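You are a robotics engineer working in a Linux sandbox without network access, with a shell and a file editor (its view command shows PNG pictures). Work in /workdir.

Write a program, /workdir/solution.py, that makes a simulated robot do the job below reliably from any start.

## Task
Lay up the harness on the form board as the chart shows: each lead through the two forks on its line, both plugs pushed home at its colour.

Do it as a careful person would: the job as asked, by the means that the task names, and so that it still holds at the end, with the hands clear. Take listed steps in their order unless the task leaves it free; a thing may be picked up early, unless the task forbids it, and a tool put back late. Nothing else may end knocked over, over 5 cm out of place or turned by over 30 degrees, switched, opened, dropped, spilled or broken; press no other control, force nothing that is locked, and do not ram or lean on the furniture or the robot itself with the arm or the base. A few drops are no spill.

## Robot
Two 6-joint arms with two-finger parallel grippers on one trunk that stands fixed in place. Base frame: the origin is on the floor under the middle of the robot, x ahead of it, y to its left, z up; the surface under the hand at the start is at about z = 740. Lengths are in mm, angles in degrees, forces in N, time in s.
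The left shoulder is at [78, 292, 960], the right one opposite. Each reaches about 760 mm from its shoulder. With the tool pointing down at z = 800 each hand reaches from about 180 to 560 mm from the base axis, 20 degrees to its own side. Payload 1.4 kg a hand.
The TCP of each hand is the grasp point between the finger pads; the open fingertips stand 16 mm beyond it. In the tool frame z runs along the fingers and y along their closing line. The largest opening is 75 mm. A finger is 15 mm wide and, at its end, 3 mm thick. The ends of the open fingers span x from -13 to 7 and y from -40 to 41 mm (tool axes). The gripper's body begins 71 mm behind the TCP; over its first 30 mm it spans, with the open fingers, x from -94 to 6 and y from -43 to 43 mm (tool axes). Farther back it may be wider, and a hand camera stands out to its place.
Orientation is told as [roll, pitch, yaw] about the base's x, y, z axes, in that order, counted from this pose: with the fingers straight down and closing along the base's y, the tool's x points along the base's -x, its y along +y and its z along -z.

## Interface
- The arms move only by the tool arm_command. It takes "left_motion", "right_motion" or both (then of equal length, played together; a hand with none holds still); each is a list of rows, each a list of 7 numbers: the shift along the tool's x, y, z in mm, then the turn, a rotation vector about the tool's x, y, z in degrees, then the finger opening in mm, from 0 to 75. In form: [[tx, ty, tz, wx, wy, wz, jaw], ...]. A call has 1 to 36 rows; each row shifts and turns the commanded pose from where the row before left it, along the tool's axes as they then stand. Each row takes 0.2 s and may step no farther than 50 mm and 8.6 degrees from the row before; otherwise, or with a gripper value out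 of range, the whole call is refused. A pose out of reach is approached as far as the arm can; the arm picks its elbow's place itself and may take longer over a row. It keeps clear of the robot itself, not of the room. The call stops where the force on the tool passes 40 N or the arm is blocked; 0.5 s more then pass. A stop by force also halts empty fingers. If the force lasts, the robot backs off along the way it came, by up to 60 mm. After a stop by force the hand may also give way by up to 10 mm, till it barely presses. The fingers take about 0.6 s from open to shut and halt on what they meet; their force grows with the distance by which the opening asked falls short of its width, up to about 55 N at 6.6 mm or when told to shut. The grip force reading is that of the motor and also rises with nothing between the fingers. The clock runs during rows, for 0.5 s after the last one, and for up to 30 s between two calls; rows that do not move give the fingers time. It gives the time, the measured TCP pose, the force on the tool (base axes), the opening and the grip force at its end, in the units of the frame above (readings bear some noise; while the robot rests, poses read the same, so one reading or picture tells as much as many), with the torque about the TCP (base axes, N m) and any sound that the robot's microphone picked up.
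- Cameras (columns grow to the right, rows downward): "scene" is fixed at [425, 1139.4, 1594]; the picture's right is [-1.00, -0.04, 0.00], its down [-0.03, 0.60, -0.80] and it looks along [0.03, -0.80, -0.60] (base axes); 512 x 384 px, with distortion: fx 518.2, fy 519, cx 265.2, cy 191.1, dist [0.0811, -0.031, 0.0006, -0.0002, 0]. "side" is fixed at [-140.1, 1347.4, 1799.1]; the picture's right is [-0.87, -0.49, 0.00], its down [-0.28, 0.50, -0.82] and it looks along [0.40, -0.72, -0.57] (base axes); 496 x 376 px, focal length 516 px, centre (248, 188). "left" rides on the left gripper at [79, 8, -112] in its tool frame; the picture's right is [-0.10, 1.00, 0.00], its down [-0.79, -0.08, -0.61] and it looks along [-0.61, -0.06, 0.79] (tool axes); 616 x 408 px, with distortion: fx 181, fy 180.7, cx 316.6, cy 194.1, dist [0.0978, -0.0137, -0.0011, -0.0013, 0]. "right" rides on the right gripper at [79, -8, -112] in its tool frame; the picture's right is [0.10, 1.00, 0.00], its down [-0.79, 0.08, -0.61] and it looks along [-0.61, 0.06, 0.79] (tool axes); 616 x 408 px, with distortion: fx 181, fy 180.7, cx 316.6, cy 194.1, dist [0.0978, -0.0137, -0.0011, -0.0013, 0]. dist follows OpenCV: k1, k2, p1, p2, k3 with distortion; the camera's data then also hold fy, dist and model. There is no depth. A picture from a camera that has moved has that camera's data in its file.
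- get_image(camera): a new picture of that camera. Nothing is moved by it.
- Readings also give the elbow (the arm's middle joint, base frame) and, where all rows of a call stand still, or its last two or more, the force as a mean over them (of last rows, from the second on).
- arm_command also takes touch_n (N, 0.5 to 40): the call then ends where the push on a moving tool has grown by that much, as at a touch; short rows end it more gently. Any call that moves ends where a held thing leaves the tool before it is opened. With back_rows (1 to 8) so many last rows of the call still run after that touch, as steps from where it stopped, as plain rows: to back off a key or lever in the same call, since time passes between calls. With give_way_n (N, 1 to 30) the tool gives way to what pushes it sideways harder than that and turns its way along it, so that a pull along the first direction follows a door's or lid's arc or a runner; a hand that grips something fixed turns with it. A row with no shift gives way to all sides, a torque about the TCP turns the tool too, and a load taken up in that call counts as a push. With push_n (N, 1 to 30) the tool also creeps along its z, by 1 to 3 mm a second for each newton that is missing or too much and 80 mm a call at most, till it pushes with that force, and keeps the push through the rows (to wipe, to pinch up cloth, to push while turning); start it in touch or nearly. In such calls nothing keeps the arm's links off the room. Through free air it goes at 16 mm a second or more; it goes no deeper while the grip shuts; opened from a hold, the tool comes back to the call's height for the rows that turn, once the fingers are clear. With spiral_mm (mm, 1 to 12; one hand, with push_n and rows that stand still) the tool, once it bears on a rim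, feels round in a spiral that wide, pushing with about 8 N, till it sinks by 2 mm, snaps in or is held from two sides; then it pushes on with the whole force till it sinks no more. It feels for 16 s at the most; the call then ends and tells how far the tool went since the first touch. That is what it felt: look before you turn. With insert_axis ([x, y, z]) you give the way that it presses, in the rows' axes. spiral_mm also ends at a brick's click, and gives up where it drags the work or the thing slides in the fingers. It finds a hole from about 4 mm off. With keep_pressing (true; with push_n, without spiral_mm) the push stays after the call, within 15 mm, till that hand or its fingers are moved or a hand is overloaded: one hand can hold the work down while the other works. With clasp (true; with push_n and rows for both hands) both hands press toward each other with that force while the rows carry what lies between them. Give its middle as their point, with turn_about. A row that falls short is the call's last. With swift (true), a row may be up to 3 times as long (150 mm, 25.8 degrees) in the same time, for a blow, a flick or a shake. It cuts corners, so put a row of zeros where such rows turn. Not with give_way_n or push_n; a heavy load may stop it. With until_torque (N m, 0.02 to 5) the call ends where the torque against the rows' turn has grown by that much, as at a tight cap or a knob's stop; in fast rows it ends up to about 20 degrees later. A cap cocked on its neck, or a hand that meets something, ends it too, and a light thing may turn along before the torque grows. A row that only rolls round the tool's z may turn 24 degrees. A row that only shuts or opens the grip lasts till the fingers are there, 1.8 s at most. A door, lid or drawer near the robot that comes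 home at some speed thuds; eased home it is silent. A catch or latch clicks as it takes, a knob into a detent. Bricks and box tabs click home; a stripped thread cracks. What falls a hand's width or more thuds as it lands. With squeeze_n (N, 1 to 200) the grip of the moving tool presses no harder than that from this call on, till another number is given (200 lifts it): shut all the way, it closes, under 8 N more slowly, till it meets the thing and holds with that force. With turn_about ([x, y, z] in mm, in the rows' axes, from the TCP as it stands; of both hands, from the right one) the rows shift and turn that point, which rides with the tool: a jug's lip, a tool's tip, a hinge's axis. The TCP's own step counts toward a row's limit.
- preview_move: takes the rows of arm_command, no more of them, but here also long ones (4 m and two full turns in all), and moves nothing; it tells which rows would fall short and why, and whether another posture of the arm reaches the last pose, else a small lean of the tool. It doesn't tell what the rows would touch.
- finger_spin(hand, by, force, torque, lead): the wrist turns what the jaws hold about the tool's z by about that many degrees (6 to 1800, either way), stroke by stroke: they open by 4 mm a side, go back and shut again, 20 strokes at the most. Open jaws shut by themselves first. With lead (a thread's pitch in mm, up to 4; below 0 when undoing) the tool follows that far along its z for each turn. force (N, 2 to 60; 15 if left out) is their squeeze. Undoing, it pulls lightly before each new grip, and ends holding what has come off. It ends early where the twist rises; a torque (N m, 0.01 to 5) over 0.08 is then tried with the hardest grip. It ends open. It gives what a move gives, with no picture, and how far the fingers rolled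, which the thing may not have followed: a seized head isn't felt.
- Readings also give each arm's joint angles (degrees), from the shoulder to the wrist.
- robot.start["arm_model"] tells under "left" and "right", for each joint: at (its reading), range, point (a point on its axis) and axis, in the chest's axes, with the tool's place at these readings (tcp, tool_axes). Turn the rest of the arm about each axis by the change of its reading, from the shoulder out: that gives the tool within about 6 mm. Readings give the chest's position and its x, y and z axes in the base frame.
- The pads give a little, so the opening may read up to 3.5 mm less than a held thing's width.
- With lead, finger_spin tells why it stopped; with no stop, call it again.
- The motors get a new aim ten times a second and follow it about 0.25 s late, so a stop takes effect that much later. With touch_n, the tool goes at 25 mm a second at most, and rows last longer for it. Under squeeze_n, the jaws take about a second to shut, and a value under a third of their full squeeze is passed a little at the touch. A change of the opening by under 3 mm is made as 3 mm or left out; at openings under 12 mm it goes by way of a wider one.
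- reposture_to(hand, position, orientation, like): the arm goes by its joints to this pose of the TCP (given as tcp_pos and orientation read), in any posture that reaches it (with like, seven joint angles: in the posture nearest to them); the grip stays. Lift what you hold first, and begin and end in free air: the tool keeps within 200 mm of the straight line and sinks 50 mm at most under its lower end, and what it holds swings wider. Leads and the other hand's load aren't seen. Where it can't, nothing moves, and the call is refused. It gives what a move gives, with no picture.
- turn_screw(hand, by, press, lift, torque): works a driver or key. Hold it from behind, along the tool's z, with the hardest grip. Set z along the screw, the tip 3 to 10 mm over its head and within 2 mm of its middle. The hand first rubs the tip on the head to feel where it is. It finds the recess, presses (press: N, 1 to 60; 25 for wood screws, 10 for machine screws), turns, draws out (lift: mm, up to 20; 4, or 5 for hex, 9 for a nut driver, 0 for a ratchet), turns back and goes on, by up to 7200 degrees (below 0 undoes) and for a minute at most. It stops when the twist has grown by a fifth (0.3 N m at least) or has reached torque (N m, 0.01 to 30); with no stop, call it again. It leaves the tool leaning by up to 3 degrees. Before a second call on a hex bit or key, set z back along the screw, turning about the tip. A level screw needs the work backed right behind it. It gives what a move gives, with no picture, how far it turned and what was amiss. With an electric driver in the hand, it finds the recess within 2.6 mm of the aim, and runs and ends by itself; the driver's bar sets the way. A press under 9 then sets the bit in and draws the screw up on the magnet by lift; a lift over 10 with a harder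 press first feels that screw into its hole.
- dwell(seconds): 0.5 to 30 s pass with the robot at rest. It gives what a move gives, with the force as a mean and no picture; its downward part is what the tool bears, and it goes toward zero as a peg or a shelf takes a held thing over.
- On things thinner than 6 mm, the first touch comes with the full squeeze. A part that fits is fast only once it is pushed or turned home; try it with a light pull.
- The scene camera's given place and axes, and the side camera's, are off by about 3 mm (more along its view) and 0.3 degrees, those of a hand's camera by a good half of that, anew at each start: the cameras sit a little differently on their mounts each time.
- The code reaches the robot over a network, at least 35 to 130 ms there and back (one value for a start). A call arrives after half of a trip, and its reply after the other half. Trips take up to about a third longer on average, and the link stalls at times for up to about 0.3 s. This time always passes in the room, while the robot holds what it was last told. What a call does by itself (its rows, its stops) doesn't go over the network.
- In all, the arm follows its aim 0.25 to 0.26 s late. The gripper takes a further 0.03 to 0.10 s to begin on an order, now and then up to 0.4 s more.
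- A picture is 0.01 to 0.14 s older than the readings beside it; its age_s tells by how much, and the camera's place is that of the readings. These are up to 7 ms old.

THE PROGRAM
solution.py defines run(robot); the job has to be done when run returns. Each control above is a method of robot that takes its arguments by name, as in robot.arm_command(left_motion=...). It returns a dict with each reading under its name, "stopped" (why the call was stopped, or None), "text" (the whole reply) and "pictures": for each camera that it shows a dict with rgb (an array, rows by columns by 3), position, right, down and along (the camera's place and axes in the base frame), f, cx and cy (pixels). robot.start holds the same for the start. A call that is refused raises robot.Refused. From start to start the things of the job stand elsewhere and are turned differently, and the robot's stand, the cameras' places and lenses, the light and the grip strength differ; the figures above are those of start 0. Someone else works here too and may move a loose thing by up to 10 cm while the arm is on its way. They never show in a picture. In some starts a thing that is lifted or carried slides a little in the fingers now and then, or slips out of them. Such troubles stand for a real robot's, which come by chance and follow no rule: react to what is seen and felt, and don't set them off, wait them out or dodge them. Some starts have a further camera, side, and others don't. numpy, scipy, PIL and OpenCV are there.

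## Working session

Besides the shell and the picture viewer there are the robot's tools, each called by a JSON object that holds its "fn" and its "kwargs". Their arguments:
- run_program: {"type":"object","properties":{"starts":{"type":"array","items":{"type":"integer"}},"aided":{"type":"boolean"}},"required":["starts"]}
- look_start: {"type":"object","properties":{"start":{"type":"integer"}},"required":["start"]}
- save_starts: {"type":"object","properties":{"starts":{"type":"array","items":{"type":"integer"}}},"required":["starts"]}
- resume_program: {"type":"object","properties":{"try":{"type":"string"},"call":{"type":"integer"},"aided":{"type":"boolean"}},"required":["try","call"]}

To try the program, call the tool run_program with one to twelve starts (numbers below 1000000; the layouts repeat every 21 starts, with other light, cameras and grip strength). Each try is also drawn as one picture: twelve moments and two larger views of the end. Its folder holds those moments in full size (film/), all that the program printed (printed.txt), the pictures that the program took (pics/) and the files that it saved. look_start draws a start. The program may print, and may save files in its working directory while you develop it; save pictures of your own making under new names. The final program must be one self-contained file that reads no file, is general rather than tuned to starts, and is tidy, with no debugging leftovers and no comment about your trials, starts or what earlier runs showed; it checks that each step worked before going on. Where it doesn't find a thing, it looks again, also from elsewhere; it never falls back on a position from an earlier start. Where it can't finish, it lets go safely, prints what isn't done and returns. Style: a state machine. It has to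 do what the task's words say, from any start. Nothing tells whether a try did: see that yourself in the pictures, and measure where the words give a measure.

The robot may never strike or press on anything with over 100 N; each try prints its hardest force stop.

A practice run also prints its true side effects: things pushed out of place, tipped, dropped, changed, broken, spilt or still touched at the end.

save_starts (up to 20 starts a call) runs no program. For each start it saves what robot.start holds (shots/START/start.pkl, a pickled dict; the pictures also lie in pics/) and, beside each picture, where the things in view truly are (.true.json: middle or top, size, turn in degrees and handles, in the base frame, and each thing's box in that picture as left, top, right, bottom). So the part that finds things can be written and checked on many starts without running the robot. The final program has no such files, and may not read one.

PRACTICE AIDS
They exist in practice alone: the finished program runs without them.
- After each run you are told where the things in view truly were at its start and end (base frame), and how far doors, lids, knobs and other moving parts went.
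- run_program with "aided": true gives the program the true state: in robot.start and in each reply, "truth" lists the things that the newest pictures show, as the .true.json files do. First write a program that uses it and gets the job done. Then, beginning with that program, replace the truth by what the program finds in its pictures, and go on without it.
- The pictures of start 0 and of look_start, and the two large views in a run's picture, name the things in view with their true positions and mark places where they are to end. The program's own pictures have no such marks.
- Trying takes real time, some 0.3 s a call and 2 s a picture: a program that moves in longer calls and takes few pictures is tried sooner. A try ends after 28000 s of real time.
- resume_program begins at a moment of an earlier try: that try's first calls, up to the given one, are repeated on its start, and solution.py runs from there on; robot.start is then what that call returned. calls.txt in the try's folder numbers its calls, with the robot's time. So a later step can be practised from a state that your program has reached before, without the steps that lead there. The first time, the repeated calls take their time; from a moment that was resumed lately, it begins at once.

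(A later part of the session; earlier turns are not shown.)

{"fn": "run_program", "kwargs": {"starts": [11,14], "aided": true}}

```text
start 11: the program ran to its end; ended at 83 s after 70 calls; force stops 0; side effects: fm blue a is still touched; fm blue b is still touched; fm chart is still touched; fm blue is still touched; picture: runs/043_start11/film.png
truly, at the start (base frame, mm): red lead middle [384.0, 182.0, 743.0]; red plug middle [415.0, 425.0, 747.0], turned -7.0 degrees; red plug middle [353.0, -62.0, 747.0], turned 173.0 degrees; blue lead middle [750.0, -56.0, 743.0]; blue plug middle [773.0, 244.0, 747.0], turned 12.0 degrees; blue plug middle [729.0, -361.0, 747.0], turned 175.0 degrees; yellow lead middle [678.0, 117.0, 743.0]; yellow plug middle [667.0, 414.0, 747.0], turned 2.0 degrees; yellow plug middle [688.0, -180.0, 747.0], turned -178.0 degrees; green lead middle [403.0, -213.0, 743.0]; green plug middle [383.0, 21.0, 747.0], turned 5.0 degrees; green plug middle [423.0, -448.0, 747.0], turned -175.0 degrees
truly, at the end (base frame, mm): red lead middle [384.0, 182.0, 743.0]; red plug middle [415.0, 425.0, 747.0], turned -7.0 degrees; red plug middle [353.0, -62.0, 747.0], turned 173.0 degrees; blue lead middle [520.0, -74.0, 797.0]; blue plug middle [750.0, 80.0, 759.0], turned -8.0 degrees; blue plug middle [278.0, -170.0, 877.0], turned -148.0 degrees; yellow lead middle [662.0, 114.0, 743.0]; yellow plug middle [667.0, 411.0, 747.0], turned 2.0 degrees; yellow plug middle [645.0, -183.0, 749.0], turned -180.0 degrees; green lead middle [403.0, -213.0, 743.0]; green plug middle [383.0, 21.0, 747.0], turned 5.0 degrees; green plug middle [423.0, -448.0, 747.0], turned -175.0 degrees; lay-up chart middle [732.0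, -209.0, 834.0], turned -89.0 degrees
MARK 35 w 5.6 7.0
ell 102.27758688026259 L 401.8106295225606
37 far True [([854.0, -58.0, 830.0], -78.0, 0)] [[784.0, 246.0, 748.0], [466.0, -103.0, 864.0]]
tip 0 [754.9  66.8 762. ] [ 0.8 -0.3 -0.5]
39 near True [751.7  74.4 754.3] [([874.0, -96.0, 830.0], -79.0, 0)] [[752.0, 106.0, 755.0], [466.0, -102.0, 864.0]]
42 -10 True w5.6 7.0 lag [ 1.4 -7.2 -0.1] [-10.8  -2.1   3.1] [([871.0, -98.0, 830.0], -79.0, 0)] [[752.0, 105.0, 756.0], [446.0, -106.0, 867.0]]
45 10 True w5.6 7.0 lag [ 2.  -5.2 -0.5] [-14.   -4.    2.3] [([841.0, -115.0, 830.0], -87.0, 0)] [[751.0, 103.0, 756.0], [430.0, -113.0, 867.0]]
48 30 True w5.6 7.0 lag [ 2.2 -3.  -0.6] [-15.   -4.7   1.1] [([802.0, -132.0, 830.0], -98.0, 0)] [[751.0, 100.0, 756.0], [412.0, -120.0, 868.0]]
51 50 True w5.6 7.0 lag [ 2.8 -0.8 -0.7] [-20.   -9.8  -0.2] [([765.0, -146.0, 830.0], -107.0, 0)] [[750.0, 95.0, 756.0], [397.0, -125.0, 869.0]]
54 70 True w5.6 7.0 lag [ 4.3  5.4 -0.2] [-25.4 -13.3  -1.5] [([759.0, -159.0, 830.0], -106.0, 1)] [[748.0, 88.0, 755.0], [383.0, -129.0, 871.0]]
57 90 True w5.6 7.0 lag [ 6.6 11.9  0. ] [-32.2 -17.3  -3.8] [([752.0, -178.0, 830.0], -106.0, 1)] [[746.0, 80.0, 755.0], [372.0, -135.0, 873.0]]
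60 110 True w5.6 7.0 lag [4.9 7.3 0.1] [-10.8  -5.9   0.6] [([727.0, -189.0, 830.0], -96.0, 0)] [[748.0, 85.0, 755.0], [329.0, -155.0, 868.0]]
63 130 True w5.6 7.0 lag [4.7 7.3 0. ] [-23.2 -14.4  -5.1] [([727.0, -189.0, 830.0], -96.0, 0)] [[748.0, 85.0, 755.0], [324.0, -154.0, 874.0]]
66 160 True w5.6 7.0 lag [ 3.4  7.6 -2.2] [-21.8 -14.7  -5.1] [([729.0, -203.0, 832.0], -90.0, 2)] [[749.0, 85.0, 757.0], [294.0, -166.0, 873.0]]
69 190 True w5.6 7.0 lag [ 3.3 12.5 -3.9] [-31.8 -22.9  -8.9] [([732.0, -209.0, 834.0], -89.0, 4)] [[750.0, 80.0, 759.0], [278.0, -170.0, 877.0]]
real 231

start 14: the program ran to its end; ended at 32 s after 31 calls; force stops 0; side effects: none; picture: runs/043_start14/film.png
truly, at the start (base frame, mm): red lead middle [375.0, 175.0, 743.0]; red plug middle [388.0, 419.0, 747.0], turned -3.0 degrees; red plug middle [362.0, -70.0, 747.0], turned 177.0 degrees; blue lead middle [659.0, -89.0, 743.0]; blue plug middle [666.0, 218.0, 747.0], turned -1.0 degrees; blue plug middle [652.0, -397.0, 747.0], turned 179.0 degrees; yellow lead middle [777.0, 43.0, 743.0]; yellow plug middle [788.0, 338.0, 747.0], turned -2.0 degrees; yellow plug middle [768.0, -250.0, 748.0], turned 166.0 degrees; green lead middle [387.0, -238.0, 743.0]; green plug middle [386.0, -3.0, 747.0], turned 0.0 degrees; green plug middle [389.0, -473.0, 747.0], turned -180.0 degrees
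truly, at the end (base frame, mm): red lead middle [375.0, 175.0, 743.0]; red plug middle [388.0, 419.0, 747.0], turned -3.0 degrees; red plug middle [362.0, -70.0, 747.0], turned 177.0 degrees; blue lead middle [659.0, -89.0, 743.0]; blue plug middle [666.0, 218.0, 747.0], turned -1.0 degrees; blue plug middle [652.0, -397.0, 747.0], turned 179.0 degrees; yellow lead middle [782.0, 42.0, 743.0]; yellow plug middle [824.0, 334.0, 747.0], turned -14.0 degrees; yellow plug middle [768.0, -250.0, 747.0], turned 166.0 degrees; green lead middle [387.0, -238.0, 743.0]; green plug middle [386.0, -3.0, 747.0], turned 0.0 degrees; green plug middle [389.0, -473.0, 747.0], turned -180.0 degrees; lay-up chart middle [895.0, 73.0, 830.0], turned -106.0 degrees; parts bin middle [875.0, 560.0, 790.0], turned -92.0 degrees
no pick
real 58
```

```bash
cd /workdir; ls; wc -l src/*; cat dev/mk.sh; cat dev/main.py; cat dev/trace.py
```

```text
__pycache__
dev
pics
runs
shots
solution.py
src
start0
tmp
  131 src/a_geom.py
   56 src/b_board.py
  272 src/c_view.py
  301 src/d_arm.py
  120 src/e_plan.py
  159 src/f_find.py
  266 src/g_end.py
  334 src/h_job.py
 1639 total
#!/bin/bash
cd /workdir; cat src/[a-z]*.py dev/trace.py "$@" > solution.py; python3 -m py_compile solution.py


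def run(robot):
    robot=Spy(robot); job=Job(robot)
    try:
        job.run()
        robot.get_image(camera='scene')
        if robot.truth:
            out=''
            for col in COLOURS:
                for i,S in enumerate(socket_poses(col)):
                    S=pose([530,50*round(job.rig.board[1,3]/50),752])@S; t=robot.plug(col,S[:3,3])
                    out+=f" {col[0]}{'AB'[i]} "+('?' if not t else f"{apply(inv(S),t['centre'])[1]-2:.0f}")
            note(out)
        say(' '.join(l.split(' ',2)[2] for l in robot.lines if ' fork ' in l))
        note('calls',robot.n,'time',round(job.rig.arms[0].time),'states',sum('STATE' in l for l in robot.lines))
    finally: robot.dump()
import pickle,time
np.set_printoptions(precision=1,suppress=True,linewidth=200)
SPY=None
VAR={}
class Spy:
    def __init__(s,robot):
        global SPY; SPY=s
        s.robot=robot; s.start=robot.start; s.Refused=robot.Refused; s.log=[]; s.truth=robot.start.get('truth'); s.n=0; s.t0=time.time(); s.ev=[]; s.lines=[]
    def __getattr__(s,name):
        f=getattr(s.robot,name)
        def g(**kw):
            r=f(**kw); s.n+=1
            if r.get('truth'): s.truth=r['truth']
            s.log.append((name,kw,{k:v for k,v in r.items() if k!='pictures'}))
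            if name!='get_image' and name!='preview_move':
                ex=[l for l in r['text'].split('\n') if l.split(':')[0] not in r and 'joints allow' not in l]
                ex+=[f'{k}: {v}' for k,v in r.items() if 'reach' in k]
                if r['stopped'] or ex or r.get('heard') not in (None,'snap'): say('   #',s.n,r['stopped'],[x[:150] for x in ex],r.get('heard'))
            return r
        return g
    def dump(s): open('trace.txt','w').write('\n'.join(s.lines)+'\n'); pickle.dump(s.log,open('log.pkl','wb')); pickle.dump(s.ev,open('ev.pkl','wb')); print('real',round(time.time()-s.t0))
    def plug(s,col,near):
        if not s.truth: return None
        T=s.truth['things'] if isinstance(s.truth,dict) else s.truth
        T=[t for t in T if t['name']==col+' plug']
        return min(T,key=lambda t:norm(np.array(t['centre'])-near)) if T else None
def tplug(t):
    R=turn(t['yaw']*Z); return pose(np.array(t['centre'])+[0,0,.5]-2*R[:,1],R)
R0=np.array([[0,1,0],[1,0,0],[0,0,-1.]])
def rt(G): return f"{np.degrees(np.arctan2(G[0,2],-G[2,2])):.0f}/{np.degrees(np.arcsin(G[1,2])):.0f}"
def trace(tag,e,*a):
    name=e.colour[0]+'AB'[e.index] if hasattr(e,'index') else ''
    if tag=='settle': SPY.lines.append(f'{SPY.n} ~ {a[0]}'); return
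    if a and isinstance(a[0],View):
        v,p,s=a[:3]; t=SPY.plug(e.colour,p[:3,3]); H=inv(v.tool)@p
        SPY.ev.append((SPY.n,tag,e.colour,e.index,v.camera,v.tool,p,s,t,e.rig.board))
        d=''
        off=e.rig.board[:3,3]-[530,50*round(e.rig.board[1,3]/50),752]; TB=pose(e.rig.board[:3,3]-off); p=TB@inv(e.rig.board)@p
        if t: d=f"err {apply(p,[0,2,0])-t['centre']} y{(np.degrees(np.arctan2(-p[0,1],p[1,1]))-t['yaw']+180)%360-180:.0f} p{180-np.degrees(np.arccos(p[2,1]))-t['tilt']:.0f}"
        if t and tag=='nose':
            ax=turn(t['yaw']*Z)@turn((t['tilt']-90)*X)@Y; d+=f" TRUE {apply(inv(TB@inv(e.rig.board)@e.socket),t['centre']+24*ax)-14*Y} p{t['tilt']-90}"
        h=f"boot {apply(H,BOOT)} {turn_of(H[:3,:3]@R0)} w {e.arm.width}" if tag in('shut','hold') else ''
        say(SPY.n,tag,name,v.counts,f'{s:.2f}',h,d,*[round(float(x),1) if isinstance(x,float) else x for x in a[3:]])
    else: say(SPY.n,tag,name,*a)
def say(*a): SPY.lines.append(' '.join(map(str,a)))
def note(*a): say(*a); print(*a)
```

```bash
cd /workdir; cat src/a_*.py src/b_*.py src/c_*.py
```

```text
import contextlib
import itertools

import cv2
import numpy as np
from scipy.spatial.transform import Rotation

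# ---------------------------------------------------------------- poses (4 x 4, mm and degrees)

X, Y, Z = np.eye(3)
DOWN = np.diag([-1.0, 1.0, -1.0])


def turn(vector):
    """Rotation matrix of a rotation vector in degrees."""
    return cv2.Rodrigues(np.radians(np.asarray(vector, float)))[0]


def turn_of(matrix):
    return np.degrees(Rotation.from_matrix(matrix).as_rotvec())


def pose(position=(0, 0, 0), rotation=np.eye(3)):
    out = np.eye(4)
    out[:3, :3], out[:3, 3] = rotation, position
    return out


def inv(t):
    return pose(-t[:3, :3].T @ t[:3, 3], t[:3, :3].T)


def apply(t, points):
    return np.asarray(points, float) @ t[:3, :3].T + t[:3, 3]


def shifted(t, shift):
    return pose(t[:3, 3] + shift, t[:3, :3])


def nudged(t, step):
    """The pose shifted by step[:3] and turned about its own origin by step[3:], in outer axes."""
    return pose(t[:3, 3] + step[:3], turn(step[3:]) @ t[:3, :3])


def step_between(a, b):
    """The step that nudges a to b."""
    return np.r_[b[:3, 3] - a[:3, 3], turn_of(b[:3, :3] @ a[:3, :3].T)]


def norm(v):
    return np.linalg.norm(v, axis=-1)


def unit(v):
    v = np.asarray(v, float)
    return v / np.maximum(norm(v), 1e-9)[..., None]


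def ray_hits_boxes(origins, directions, boxes, reach=np.inf):
    """Whether each ray meets one of the axis-parallel boxes (n, 2, 3) within reach times its direction."""
    d = np.where(np.abs(directions) < 1e-9, 1e-9, directions)[:, None]
    o = np.broadcast_to(origins, directions.shape)[:, None]
    t0, t1 = (boxes[None, :, 0] - o) / d, (boxes[None, :, 1] - o) / d
    enter, leave = np.minimum(t0, t1).max(2), np.maximum(t0, t1).min(2)
    return ((leave > np.maximum(enter, 0)) & (enter < reach)).any(1)


# ---------------------------------------------------------------- the arms' kinematics

JOINT_RANGE = np.array([[-148, 173], [-88, 118], [2, 175], [-88, 88], [2, 178], [-118, 118]], float)
SHOULDER_OUT, UPPER_ARM, FOREARM, WRIST = 20.0, 264.0, np.array([245.0, 0, 60.0]), 74.0
HAND = np.array([-44.0, 0, -166.3])
FOREARM_LENGTH = float(norm(FOREARM))
FOREARM_ANGLE = float(np.degrees(np.arctan2(FOREARM[2], FOREARM[0])))
FULL_STRETCH = UPPER_ARM + FOREARM_LENGTH
FINGERTIP, FINGER_EDGE, WIDEST = 16.0, 5.5, 75.0


class Chain:
    """Forward and inverse kinematics of one arm."""

    def __init__(self, base, mirror):
        self.base, self.mirror = np.asarray(base, float), mirror

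    def frames(self, q):
        """Points and axes of the six joints, and the tool's pose."""
        m = self.mirror
        axes = (m * Z, Y, Y, Y, -m * X, -m * Z)
        links = (SHOULDER_OUT * X, UPPER_ARM * Z, FOREARM, -WRIST * Z, 0 * Z, HAND)
        p, r, points, directions = self.base, np.eye(3), [], []
        for axis, angle, link in zip(axes, q - np.array([0, 0, 90, 90, 90, 0]), links):
            points.append(p)
            directions.append(r @ axis)
            r = r @ turn(axis * angle)
            p = p + r @ link
        return np.array(points), np.array(directions), pose(p, r @ DOWN)

    def forward(self, q):
        return self.frames(q)[2]

    def jacobian(self, q, point=None):
        """Motion of a point on the tool (mm) and the tool's turn (degrees) for a degree of each joint."""
        points, axes, tool = self.frames(q)
        point = tool[:3, 3] if point is None else point
        return np.hstack([np.radians(np.cross(axes, point - points)), axes]).T

    def solve(self, tool):
        """Joint angles for a pose, and how far the wrist stands from the shoulder."""
        r = tool[:3, :3] @ DOWN
        wrist = tool[:3, 3] - r @ HAND - self.base
        heading = np.degrees(np.arctan2(wrist[1], wrist[0]))
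        back = turn(-heading * Z)
        m = back @ r
        pitch, side, roll = np.degrees([np.arctan2(m[0, 2], m[2, 2]), -np.arcsin(np.clip(m[1, 2], -1, 1)),
                                        np.arctan2(m[1, 0], m[1, 1])])
        w = back @ wrist + turn(pitch * Y) @ (WRIST * Z) - SHOULDER_OUT * X
        stretch = np.hypot(w[0], w[2])
        cosine = (stretch ** 2 - UPPER_ARM ** 2 - FOREARM_LENGTH ** 2) / (2 * UPPER_ARM * FOREARM_LENGTH)
        bend = np.arccos(np.clip(cosine, -1, 1))
        lead = np.arctan2(FOREARM_LENGTH * np.sin(bend), UPPER_ARM + FOREARM_LENGTH * np.cos(bend))
        q2, q3 = np.degrees(np.arctan2(w[0], w[2]) - lead), np.degrees(bend) + FOREARM_ANGLE
        return np.array([self.mirror * heading, q2, q3, pitch + 180 - q2 - q3,
                         90 - self.mirror * side, -self.mirror * roll]), stretch

    def margin(self, tool):
        """How well a pose lies in reach: the least travel that a joint, or the stretched arm, has to spare."""
        q, stretch = self.solve(tool)
        return min((FULL_STRETCH - stretch) / 2.5, np.min(q - JOINT_RANGE[:, 0]), np.min(JOINT_RANGE[:, 1] - q))


# ---------------------------------------------------------------- the form board and the plugs
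# Board frame: origin in the middle of the board's top, y along it towards the socket strip.

COLOURS = ("red", "green", "blue", "yellow")
BOARD_HALF = np.array([104.8, 329.6])
BOARD_THICKNESS = 12.0
HOUSING_HEIGHT, HOUSING_DEPTH, HOUSING_HALF_WIDTH, STRIP_HALF_WIDTH = 38.0, 34.0, 20.0, 88.0
HOLE_HEIGHT, HOLE_HALF = 20.0, (7.3, 4.7)
FORKS = np.array([[0.0, 120.0], [40.0, -20.0], [-40.0, -20.0]])
# For each line: its socket in the strip, its second fork, its single socket, and its offset in the forks.
LINES = {"red": ((22, 269.8), 1, (78, -170.2), 5.0), "blue": ((-66, 269.8), 1, (28, -280.2), 1.6),
         "yellow": ((66, 269.8), 2, (-26, -260.2), -1.7), "green": ((-22, 269.8), 2, (-78, -150.2), -5.3)}
HOUSINGS = np.array([[(-STRIP_HALF_WIDTH, 269.8, 0), (STRIP_HALF_WIDTH, 269.8 + HOUSING_DEPTH, HOUSING_HEIGHT)]]
                    + [[(x - HOUSING_HALF_WIDTH, y - HOUSING_DEPTH, 0), (x + HOUSING_HALF_WIDTH, y, HOUSING_HEIGHT)]
                       for _, _, (x, y), _ in LINES.values()])

# Plug frame: origin in the middle of the body, y towards the nose, z through the broad face.
BODY_HALF, NOSE_LENGTH = np.array([10.0, 14.0, 7.5]), 12.0
BOOT, NOSE_TIP = -(BODY_HALF[1] + 4) * Y, (BODY_HALF[1] + NOSE_LENGTH) * Y
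# The body, the nose up to its chamfer, and the boot; and the dark face of the nose's tip.
PLUG_BOXES = np.array([[-BODY_HALF, BODY_HALF], [(-7, 14, -4.5), (7, 24.5, 4.5)], [(-4.5, -28, -4.5), (4.5, -14, 4.5)]])
BODY_ROUNDING, NOSE_ROUNDING, TIP_HALF = 1.4, 0.1, (4.0, 2.5)
# From the middle of one plug's body to the other's.
LEAD_LENGTH = {"red": 486.0, "green": 466.0, "blue": 611.0, "yellow": 591.0}


def board_marks():
    """Points on the board's lines and edges: place, way along, way to the marked side, kind, colour."""
    marks = []

    def stroke(a, b, side, kind, colour, count, margin):
        a, b = np.asarray(a, float), np.asarray(b, float)
        for t in np.linspace(margin, 1 - margin, count):
            marks.append((a + (b - a) * t, unit(b - a), side, kind, colour))

    def rectangle(middle, u, v, inward, kind, colour, counts, margin=0.2):
        for a, b, count in ((u, v, counts[0]), (-u, v, counts[0]), (v, u, counts[1]), (-v, u, counts[1])):
            stroke(middle + a - b, middle + a + b, -inward * unit(a), kind, colour, count, margin)

    rectangle(0 * Z, BOARD_HALF[0] * X, BOARD_HALF[1] * Y, 1, "rim", "white", (60, 24), 0.02)
    for colour, (a, fork, b, offset) in LINES.items():
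        line = [a, (a[0], a[1] - 36), FORKS[0] + (offset, 0), FORKS[fork] + (0.9 * offset, 0), (b[0], b[1] + 36), b]
        for i, (count, margin) in enumerate(((4, 0.15), (10, 0.22), (10, 0.18), (12, 0.15), (4, 0.15))):
            stroke([*line[i], 0], [*line[i + 1], 0], X, "line", colour, count, margin)
        for (x, y), way in ((a, 1), (b, -1)):
            rectangle(np.array([x, y + 11.2 * way, HOUSING_HEIGHT + 0.3]), 13.05 * X, 9.1 * Y, 1, "label", colour, (5, 7))
            rectangle(np.array([x, y, HOLE_HEIGHT]), HOLE_HALF[0] * X, HOLE_HALF[1] * Z, -1, "hole", "grey", (3, 3))
    for fork, angle in itertools.product(FORKS, np.arange(16) * 22.5 + 11):
        out = turn(angle * Z) @ X
        marks.append((np.r_[fork, 0.8] + 16 * out, np.cross(Z, out), out, "foot", "white"))
    return [np.array(column) for column in zip(*marks)]


MARK_POINT, MARK_ALONG, MARK_SIDE, MARK_KIND, MARK_COLOUR = board_marks()


# ---------------------------------------------------------------- pictures

def sample(image, points):
    """Bilinear values of an image at pixel positions of any shape (..., 2)."""
    flat = np.asarray(points, np.float32).reshape(-1, 2)
    count = len(flat)
    grid = np.resize(flat, (count // 1000 + 1, 1000, 2)) if count else np.zeros((1, 1, 2), np.float32)
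    values = cv2.remap(image, grid, None, cv2.INTER_LINEAR, borderMode=cv2.BORDER_REPLICATE)
    return values.reshape(-1, *image.shape[2:])[:count].reshape(*np.shape(points)[:-1], *image.shape[2:])


def best_peaks(response, offsets, floor, spread):
    """For each row the strongest peak near offset 0: its offset, and whether there is one."""
    mid, before, after = response[:, 1:-1], response[:, :-2], response[:, 2:]
    worth = np.where((mid >= before) & (mid > after) & (mid > np.reshape(floor, (-1, 1))), mid, 0)
    worth = worth * np.exp(-0.5 * (offsets[1:-1] / spread) ** 2)
    i, rows = worth.argmax(1), np.arange(len(worth))
    b, m, a = before[rows, i], mid[rows, i], after[rows, i]
    fine = 0.5 * (b - a) / np.minimum(b - 2 * m + a, -1e-9)
    return offsets[i + 1] + np.clip(fine, -1, 1) * (offsets[1] - offsets[0]), worth[rows, i] > 0


def robust_step(residuals, state, centre, weights, scale):
    """One Gauss-Newton step on residuals(state), drawn towards centre; gives the new state and its covariance."""
    r = residuals(state)
    jac = np.stack([(residuals(state + 0.01 * e) - r) / 0.01 for e in np.eye(len(state))], 1)
    w = 4 / (1 + (r / scale) ** 2) ** 2
    covariance = np.linalg.inv(jac.T @ (jac * w[:, None]) + np.diag(weights))
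    return state - covariance @ (jac.T @ (w * r) + weights * (state - centre)), covariance


class View:
    """A picture with its camera. The camera's pose (x right, y down, z along) is refined against the board."""

    def __init__(self, picture, white=None):
        u, _, vt = np.linalg.svd(np.array([picture["right"], picture["down"], picture["along"]], float).T)
        self.camera = pose(picture["position"], u @ vt)
        self.focal = np.array([picture["f"], picture.get("fy", picture["f"])], float)
        self.centre = np.array([picture["cx"], picture["cy"]], float)
        self.dist = np.asarray(picture.get("dist", np.zeros(5)), float)
        rgb = np.asarray(picture["rgb"], np.float32)
        self.size = np.array(rgb.shape[1::-1])
        if white is None:
            least = rgb.min(2)
            white = np.median(rgb[least >= np.percentile(least, 97)], 0)
        self.white = white
        self.raw, self.rgb = rgb, rgb / np.asarray(white, np.float32)
        r, g, b = self.rgb.transpose(2, 0, 1)
        self.maps = {"red": np.maximum(0, r - g - 0.25 * np.maximum(g - b, 0)) / 0.6,
                     "green": np.maximum(0, g - r - 0.4 * np.maximum(b - g, 0)) / 0.35,
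                     "blue": np.maximum(0, b - g - 0.08) / 0.4,
                     "yellow": np.maximum(0, np.minimum(r, g) - b) / 0.65,
                     "white": self.rgb.min(2), "grey": self.rgb.mean(2)}
        self.blocked, self.fingers = np.zeros(rgb.shape[:2], bool), np.zeros(rgb.shape[:2], np.float32)
        self.purities = {}

    def purity(self, colour):
        """From 0 to 1, how surely each pixel has a lead's colour, be it lit or shaded."""
        if colour not in self.purities:
            r, g, b = self.rgb.transpose(2, 0, 1)
            lead, low, high = {"red": (r - np.maximum(g, b) - 2 * np.maximum(g - b - 0.05, 0), 0.2, 0.45),
                               "green": (g - np.maximum(r, b), 0.1, 0.3),
                               "blue": (b - np.maximum(r, g), 0.27, 0.42),
                               "yellow": (np.minimum(r, g) - b - np.abs(r - 1.1 * g), 0.15, 0.4)}[colour]
            self.purities[colour] = np.clip((lead / (self.rgb.max(2) + 0.06) - low) / (high - low), 0, 1)
        return self.purities[colour]

    def project(self, points, camera=None):
        camera = self.camera if camera is None else camera
        q = (np.asarray(points, float) - camera[:3, 3]) @ camera[:3, :3]
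        depth = np.maximum(q[..., 2], 1e-3)
        x, y = np.clip(q[..., 0] / depth, -3, 3), np.clip(q[..., 1] / depth, -3, 3)
        k1, k2, p1, p2, k3 = self.dist
        r2 = x * x + y * y
        radial = 1 + r2 * (k1 + r2 * (k2 + r2 * k3))
        uv = np.stack([x * radial + 2 * p1 * x * y + p2 * (r2 + 2 * x * x),
                       y * radial + p1 * (r2 + 2 * y * y) + 2 * p2 * x * y], -1) * self.focal + self.centre
        corner = np.sum((self.size / 2 / self.focal) ** 2)
        return np.where(((q[..., 2] < 5) | (r2 > 1.2 * corner))[..., None], -1e3, uv)

    def rays(self, pixels):
        matrix = np.array([[self.focal[0], 0, self.centre[0]], [0, self.focal[1], self.centre[1]], [0, 0, 1]])
        xy = cv2.undistortPoints(np.asarray(pixels, float).reshape(-1, 1, 2), matrix, self.dist)[:, 0]
        return np.c_[xy, np.ones(len(xy))] @ self.camera[:3, :3].T

    def open_at(self, pixels, border=3):
        """Whether pixels lie in the picture and clear of the robot."""
        inside = np.all((pixels > border) & (pixels < self.size - 1 - border), -1)
        u, v = np.moveaxis(np.clip(np.round(pixels), 0, self.size - 1).astype(int), -1, 0)
        return inside & ~self.blocked[v, u]

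    def block_gripper(self):
        """Marks the hand's own dark fingers and body in a hand camera's picture."""
        zone = np.zeros(self.blocked.shape, np.uint8)
        outline = np.array([(-62, -32), (62, -32), (168, 70), (100, 215), (-100, 215), (-168, 70)])
        cv2.fillPoly(zone, [np.round(outline * self.focal / 181 + self.centre).astype(np.int32)], 1)
        smooth = cv2.blur(self.rgb, (3, 3))
        dark = (smooth.max(2) < 0.36) & (np.ptp(smooth, axis=2) < 0.06)
        self.fingers = cv2.morphologyEx(zone & dark, cv2.MORPH_OPEN, np.ones((3, 3), np.uint8)).astype(np.float32)
        self.blocked = cv2.dilate(self.fingers.astype(np.uint8), np.ones((5, 5), np.uint8)) > 0

    # ---- the board

    def match_board(self, camera, span):
        """Looks across each visible mark for its line or edge. The camera is given in the board's frame."""
        uv = self.project(MARK_POINT, camera)
        along = unit(self.project(MARK_POINT + MARK_ALONG, camera) - uv)
        normal = along[:, ::-1] * (-1, 1)
        scale = np.sum((self.project(MARK_POINT + MARK_SIDE, camera) - uv) * normal, 1)
        normal, scale = normal * np.sign(scale)[:, None], np.abs(scale)
        sight = camera[:3, 3] - MARK_POINT
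        use = self.open_at(uv) & (scale > 0.12) & (scale < 20)
        use &= ~ray_hits_boxes(MARK_POINT, sight, HOUSINGS + [[1.0], [-1.0]], 1)
        use &= ~((MARK_KIND == "hole") & ((sight[:, 1] * MARK_POINT[:, 1] > 0) | (scale < 0.7)))
        use &= ~((MARK_KIND == "foot") & (scale < 0.6))
        index = np.flatnonzero(use)
        offsets = np.arange(-span - 4, span + 4.01, 0.5)
        points = uv[index, None] + offsets[:, None] * normal[index, None]
        profiles = np.zeros(points.shape[:2], np.float32)
        for colour in set(MARK_COLOUR[index]):
            rows = MARK_COLOUR[index] == colour
            profiles[rows] = sample(self.maps[colour], points[rows])
        is_line = MARK_KIND[index] == "line"
        inner = offsets[7:-7]
        sigma = np.where(is_line, np.clip(1.3 * scale[index], 0.75, 3), 1.0)[:, None, None]
        s = (offsets[None, None] - inner[None, :, None]) / sigma
        kernel = np.where(is_line[:, None, None], 0.2 * (1 - s * s), 0.5 * s) * np.exp(-0.5 * s * s) / sigma
        response = np.einsum("nij,nj->ni", kernel - kernel.mean(2, keepdims=True), profiles)
        floor = np.where(is_line, 0.035, np.where(np.isin(MARK_KIND[index], ("hole", "foot")), 0.1, 0.22))
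        found, ok = best_peaks(response, inner, floor, 0.8 * span)
        return index[ok], (uv[index] + found[:, None] * normal[index])[ok], normal[index][ok], len(index)

    def coarse_turn(self, frame, mount, extent):
        """The turn of the camera's carrier that lays the board's coloured marks best on their colours."""
        coloured = np.isin(MARK_COLOUR, COLOURS)
        points = (MARK_POINT + 3 * MARK_SIDE * (MARK_KIND == "label")[:, None])[coloured]
        layer = np.array([COLOURS.index(c) for c in MARK_COLOUR[coloured]])
        distance = np.stack([cv2.distanceTransform((self.maps[c] < 0.35).astype(np.uint8), cv2.DIST_L2, 3)
                             for c in COLOURS])
        best = np.zeros(3)
        for stride, count in ((2.0, int(np.ceil(extent / 2))), (1.0, 1)):
            near = np.exp(-0.5 * (np.minimum(distance, 99) / (2.5 * stride)) ** 2)
            scores = []
            for cell in itertools.product(range(-count, count + 1), repeat=3):
                angles = best + stride * np.array(cell)
                uv = self.project(points, nudged(frame, np.r_[0, 0, 0, angles]) @ mount)
                seen = self.open_at(uv, 0)
                u, v = np.round(uv[seen]).astype(int).T
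                scores.append((near[layer[seen], v, u].sum() + 0.5 * np.sum(~seen) - 0.05 * angles @ angles, *angles))
            best = np.array(max(scores)[1:])
        return best

    def fit_board(self, frame, mount, spread, start=np.zeros(6), spans=(9, 7, 5, 3, 2.5, 2.5)):
        """Refines frame (in the board's frame), which carries the camera at mount.

        Gives the step found, its covariance, and the counts of marks that fit and that should show."""
        state, weights = np.array(start, float), 1 / np.asarray(spread, float) ** 2
        covariance, fitting, shown = np.diag(1 / weights), 0, 0
        for span in spans:
            index, found, normal, shown = self.match_board(nudged(frame, state) @ mount, span)
            if len(index) < 12:
                return state, covariance, 0, shown

            def residuals(x):
                return np.sum((self.project(MARK_POINT[index], nudged(frame, x) @ mount) - found) * normal, 1)

            for _ in range(3):
                state, covariance = robust_step(residuals, state, 0, weights, span / 2.5)
            fitting = int(np.sum(np.abs(residuals(state)) < 0.7))
        return state, covariance, fitting, shown

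    # ---- plugs

    def plug_edges(self, plug, board):
        """Points (plug frame) on the plug's visible edges, their pixels, normals there, and which are creases.

        A normal points out of the outline, or across a crease towards the shaded face."""
        eye, up = apply(inv(plug), self.camera[:3, 3]), plug[2, :3]
        tip = NOSE_TIP + TIP_HALF[1] * np.sign(eye[2]) * Z
        edges = [(tip + t * X, X, Y, 0 * Y, 0, True) for t in np.linspace(-TIP_HALF[0], TIP_HALF[0], 8)]
        for (low, high), rounding, ways in zip(PLUG_BOXES, (BODY_ROUNDING, NOSE_ROUNDING), ((0, 1, 2), (1,))):
            middle, half = (low + high) / 2, (high - low) / 2
            for k, si, sj in itertools.product(ways, (-1, 1), (-1, 1)):
                ni, nj, way = si * np.eye(3)[k - 1], sj * np.eye(3)[k - 2], np.eye(3)[k]
                edge = middle + (ni + nj) * half
                facings = np.array([ni, nj]) @ unit(eye - edge)
                inner = facings.min() > 0.2 and abs((ni - nj) @ up) > 0.5
                if inner or facings[0] * facings[1] < 0:
                    outward = (ni - nj) * np.sign((nj - ni) @ up) if inner else ni + nj
                    edges += [(edge + t * way, way, outward, ni + nj, rounding, inner)
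                              for t in np.linspace(1.5 - half[k], half[k] - 1.5, int(half[k] * 0.7) + 1)]
        points, along, outward, corner, rounding, crease = map(np.array, zip(*edges))
        across = unit(np.cross(along, eye - points))
        across *= np.sign(np.sum(across * outward, 1))[:, None]
        free = ~ray_hits_boxes(points + 1.5 * unit(eye - points), eye - points, PLUG_BOXES)
        for gap in (0.5, 2.0):
            free &= crease | ~ray_hits_boxes(eye, points + gap * across - eye, PLUG_BOXES)
        points = points + rounding[:, None] * np.where(crease[:, None], -0.3 * corner, across - corner)
        on_board = apply(inv(board) @ plug, points)
        free &= ~ray_hits_boxes(on_board, apply(inv(board), self.camera[:3, 3]) - on_board, HOUSINGS + [[-1.5], [1.5]], 1)
        uv = self.project(apply(plug, points))
        normal = unit(self.project(apply(plug, points + along)) - uv)[:, ::-1] * (-1, 1)
        normal *= np.sign(np.sum((self.project(apply(plug, points + across)) - uv) * normal, 1))[:, None]
        free &= np.all((uv > 3) & (uv < self.size - 4), 1)
        for side in (-1.5, 1.5):
            free &= sample(self.fingers, uv + side * normal) < 0.5 + (side > 0)
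        return points[free], uv[free], normal[free], crease[free]

    def match_plug(self, plug, board, colour, span):
        """Looks across the plug's outline for the edge of its colour, and across its creases for a step of shade."""
        points, uv, normal, crease = self.plug_edges(plug, board)
        uv = uv + 0.7 * normal * ~crease[:, None]
        offsets = np.arange(-span - 3, span + 3.01, 0.5)
        lines = uv[:, None] + offsets[:, None] * normal[:, None]
        pure = sample(self.purity(colour), lines)
        s = offsets[None] - offsets[5:-5, None]
        falling = (-0.5 * s * np.exp(-0.5 * s * s)).T
        shading = np.log(sample(self.rgb, lines).max(2) + 0.1) @ (-s * np.exp(-s * s)).T
        shading *= pure @ np.abs(falling) > np.where(points[:, 1:2] < NOSE_TIP[1], 1.3, 0.7)
        response = np.where(crease[:, None], 3 * shading, pure @ falling)
        found, ok = best_peaks(response, offsets[5:-5], 0.35, 0.8 * span)
        edge = uv + found[:, None] * normal
        close = np.arange(-2.5, 2.51, 0.25)
        for _ in range(3):
            colours = sample(self.rgb, edge[:, None] + close[:, None] * normal[:, None])
            own, other = colours[:, :3].mean(1), colours[:, -3:].mean(1)
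            share = np.einsum("nij,nj->ni", colours - other[:, None], own - other) / (norm(own - other)[:, None] ** 2 + 1e-6)
            edge += (np.clip((np.clip(share, -0.1, 1.1).mean(1) - 0.5) * 5.25, -1, 1) * ~crease)[:, None] * normal
        ok &= ~crease | (span < 5)
        return points[ok], edge[ok], normal[ok], ~crease[ok], np.sum(~crease)

    def fit_plug(self, board, colour, guess, spread, pivot=np.zeros(3), spans=(8, 6, 4, 3, 2.5, 2.5)):
        """Refines a plug's pose by its edges, within spread along and about its own axes through pivot.

        Gives the pose and the share of the outline that fits."""
        def moved(x):
            return guess @ nudged(pose(pivot), x[:6]) @ pose(-pivot)

        state, weights, share = np.zeros(7), 1 / np.r_[spread, 0.6] ** 2, 0.0
        for span in spans:
            points, found, normal, outline, shown = self.match_plug(moved(state), board, colour, span)
            if np.sum(outline) < 8:
                return guess, 0.0

            def residuals(x):
                return np.sum((self.project(apply(moved(x), points)) - found) * normal, 1) + x[6] * outline

            for _ in range(3):
                state, _ = robust_step(residuals, state, 0, weights, span / 2.2)
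            share = np.sum(np.abs(residuals(state)[outline]) < 0.8) / max(shown, 20)
        return moved(state), share


def fingertips(views, mount, opening):
    """The point between the open fingers' tips (tool frame), or None unless both have shown against the board."""
    brightest, view, pixels, zoom = np.max([v.maps["grey"] for v in views], 0), views[0], [], 4
    window = np.stack(np.meshgrid(np.arange(-12 * zoom, 12 * zoom), np.arange(-8 * zoom, 12 * zoom)), -1) / zoom
    for side in (-1, 1):
        grid = view.project([FINGER_EDGE, side * (opening / 2 + 1.5), FINGERTIP], mount) + window
        patch = sample(brightest, grid)
        ground = np.median(patch[:8 * zoom])
        finger = patch < (ground + patch.min()) / 2
        top = len(finger) - np.argmax(finger[::-1].sum(1) < 2 * zoom)
        tip = finger[top:top + 3 * zoom]
        if ground < 0.6 or len(tip) < 3 * zoom or np.ptp(np.nonzero(tip)[1]) > 8 * zoom:
            return None
        pixels.append(grid[top:top + 3 * zoom][tip].mean(0))
    rays = view.rays(pixels) @ view.camera[:3, :3] @ mount[:3, :3].T
    lengths = np.linalg.lstsq(np.c_[-rays[0], rays[1]], (opening + 1.5) * Y, rcond=None)[0]
    return mount[:3, 3] + lengths @ rays / 2
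```

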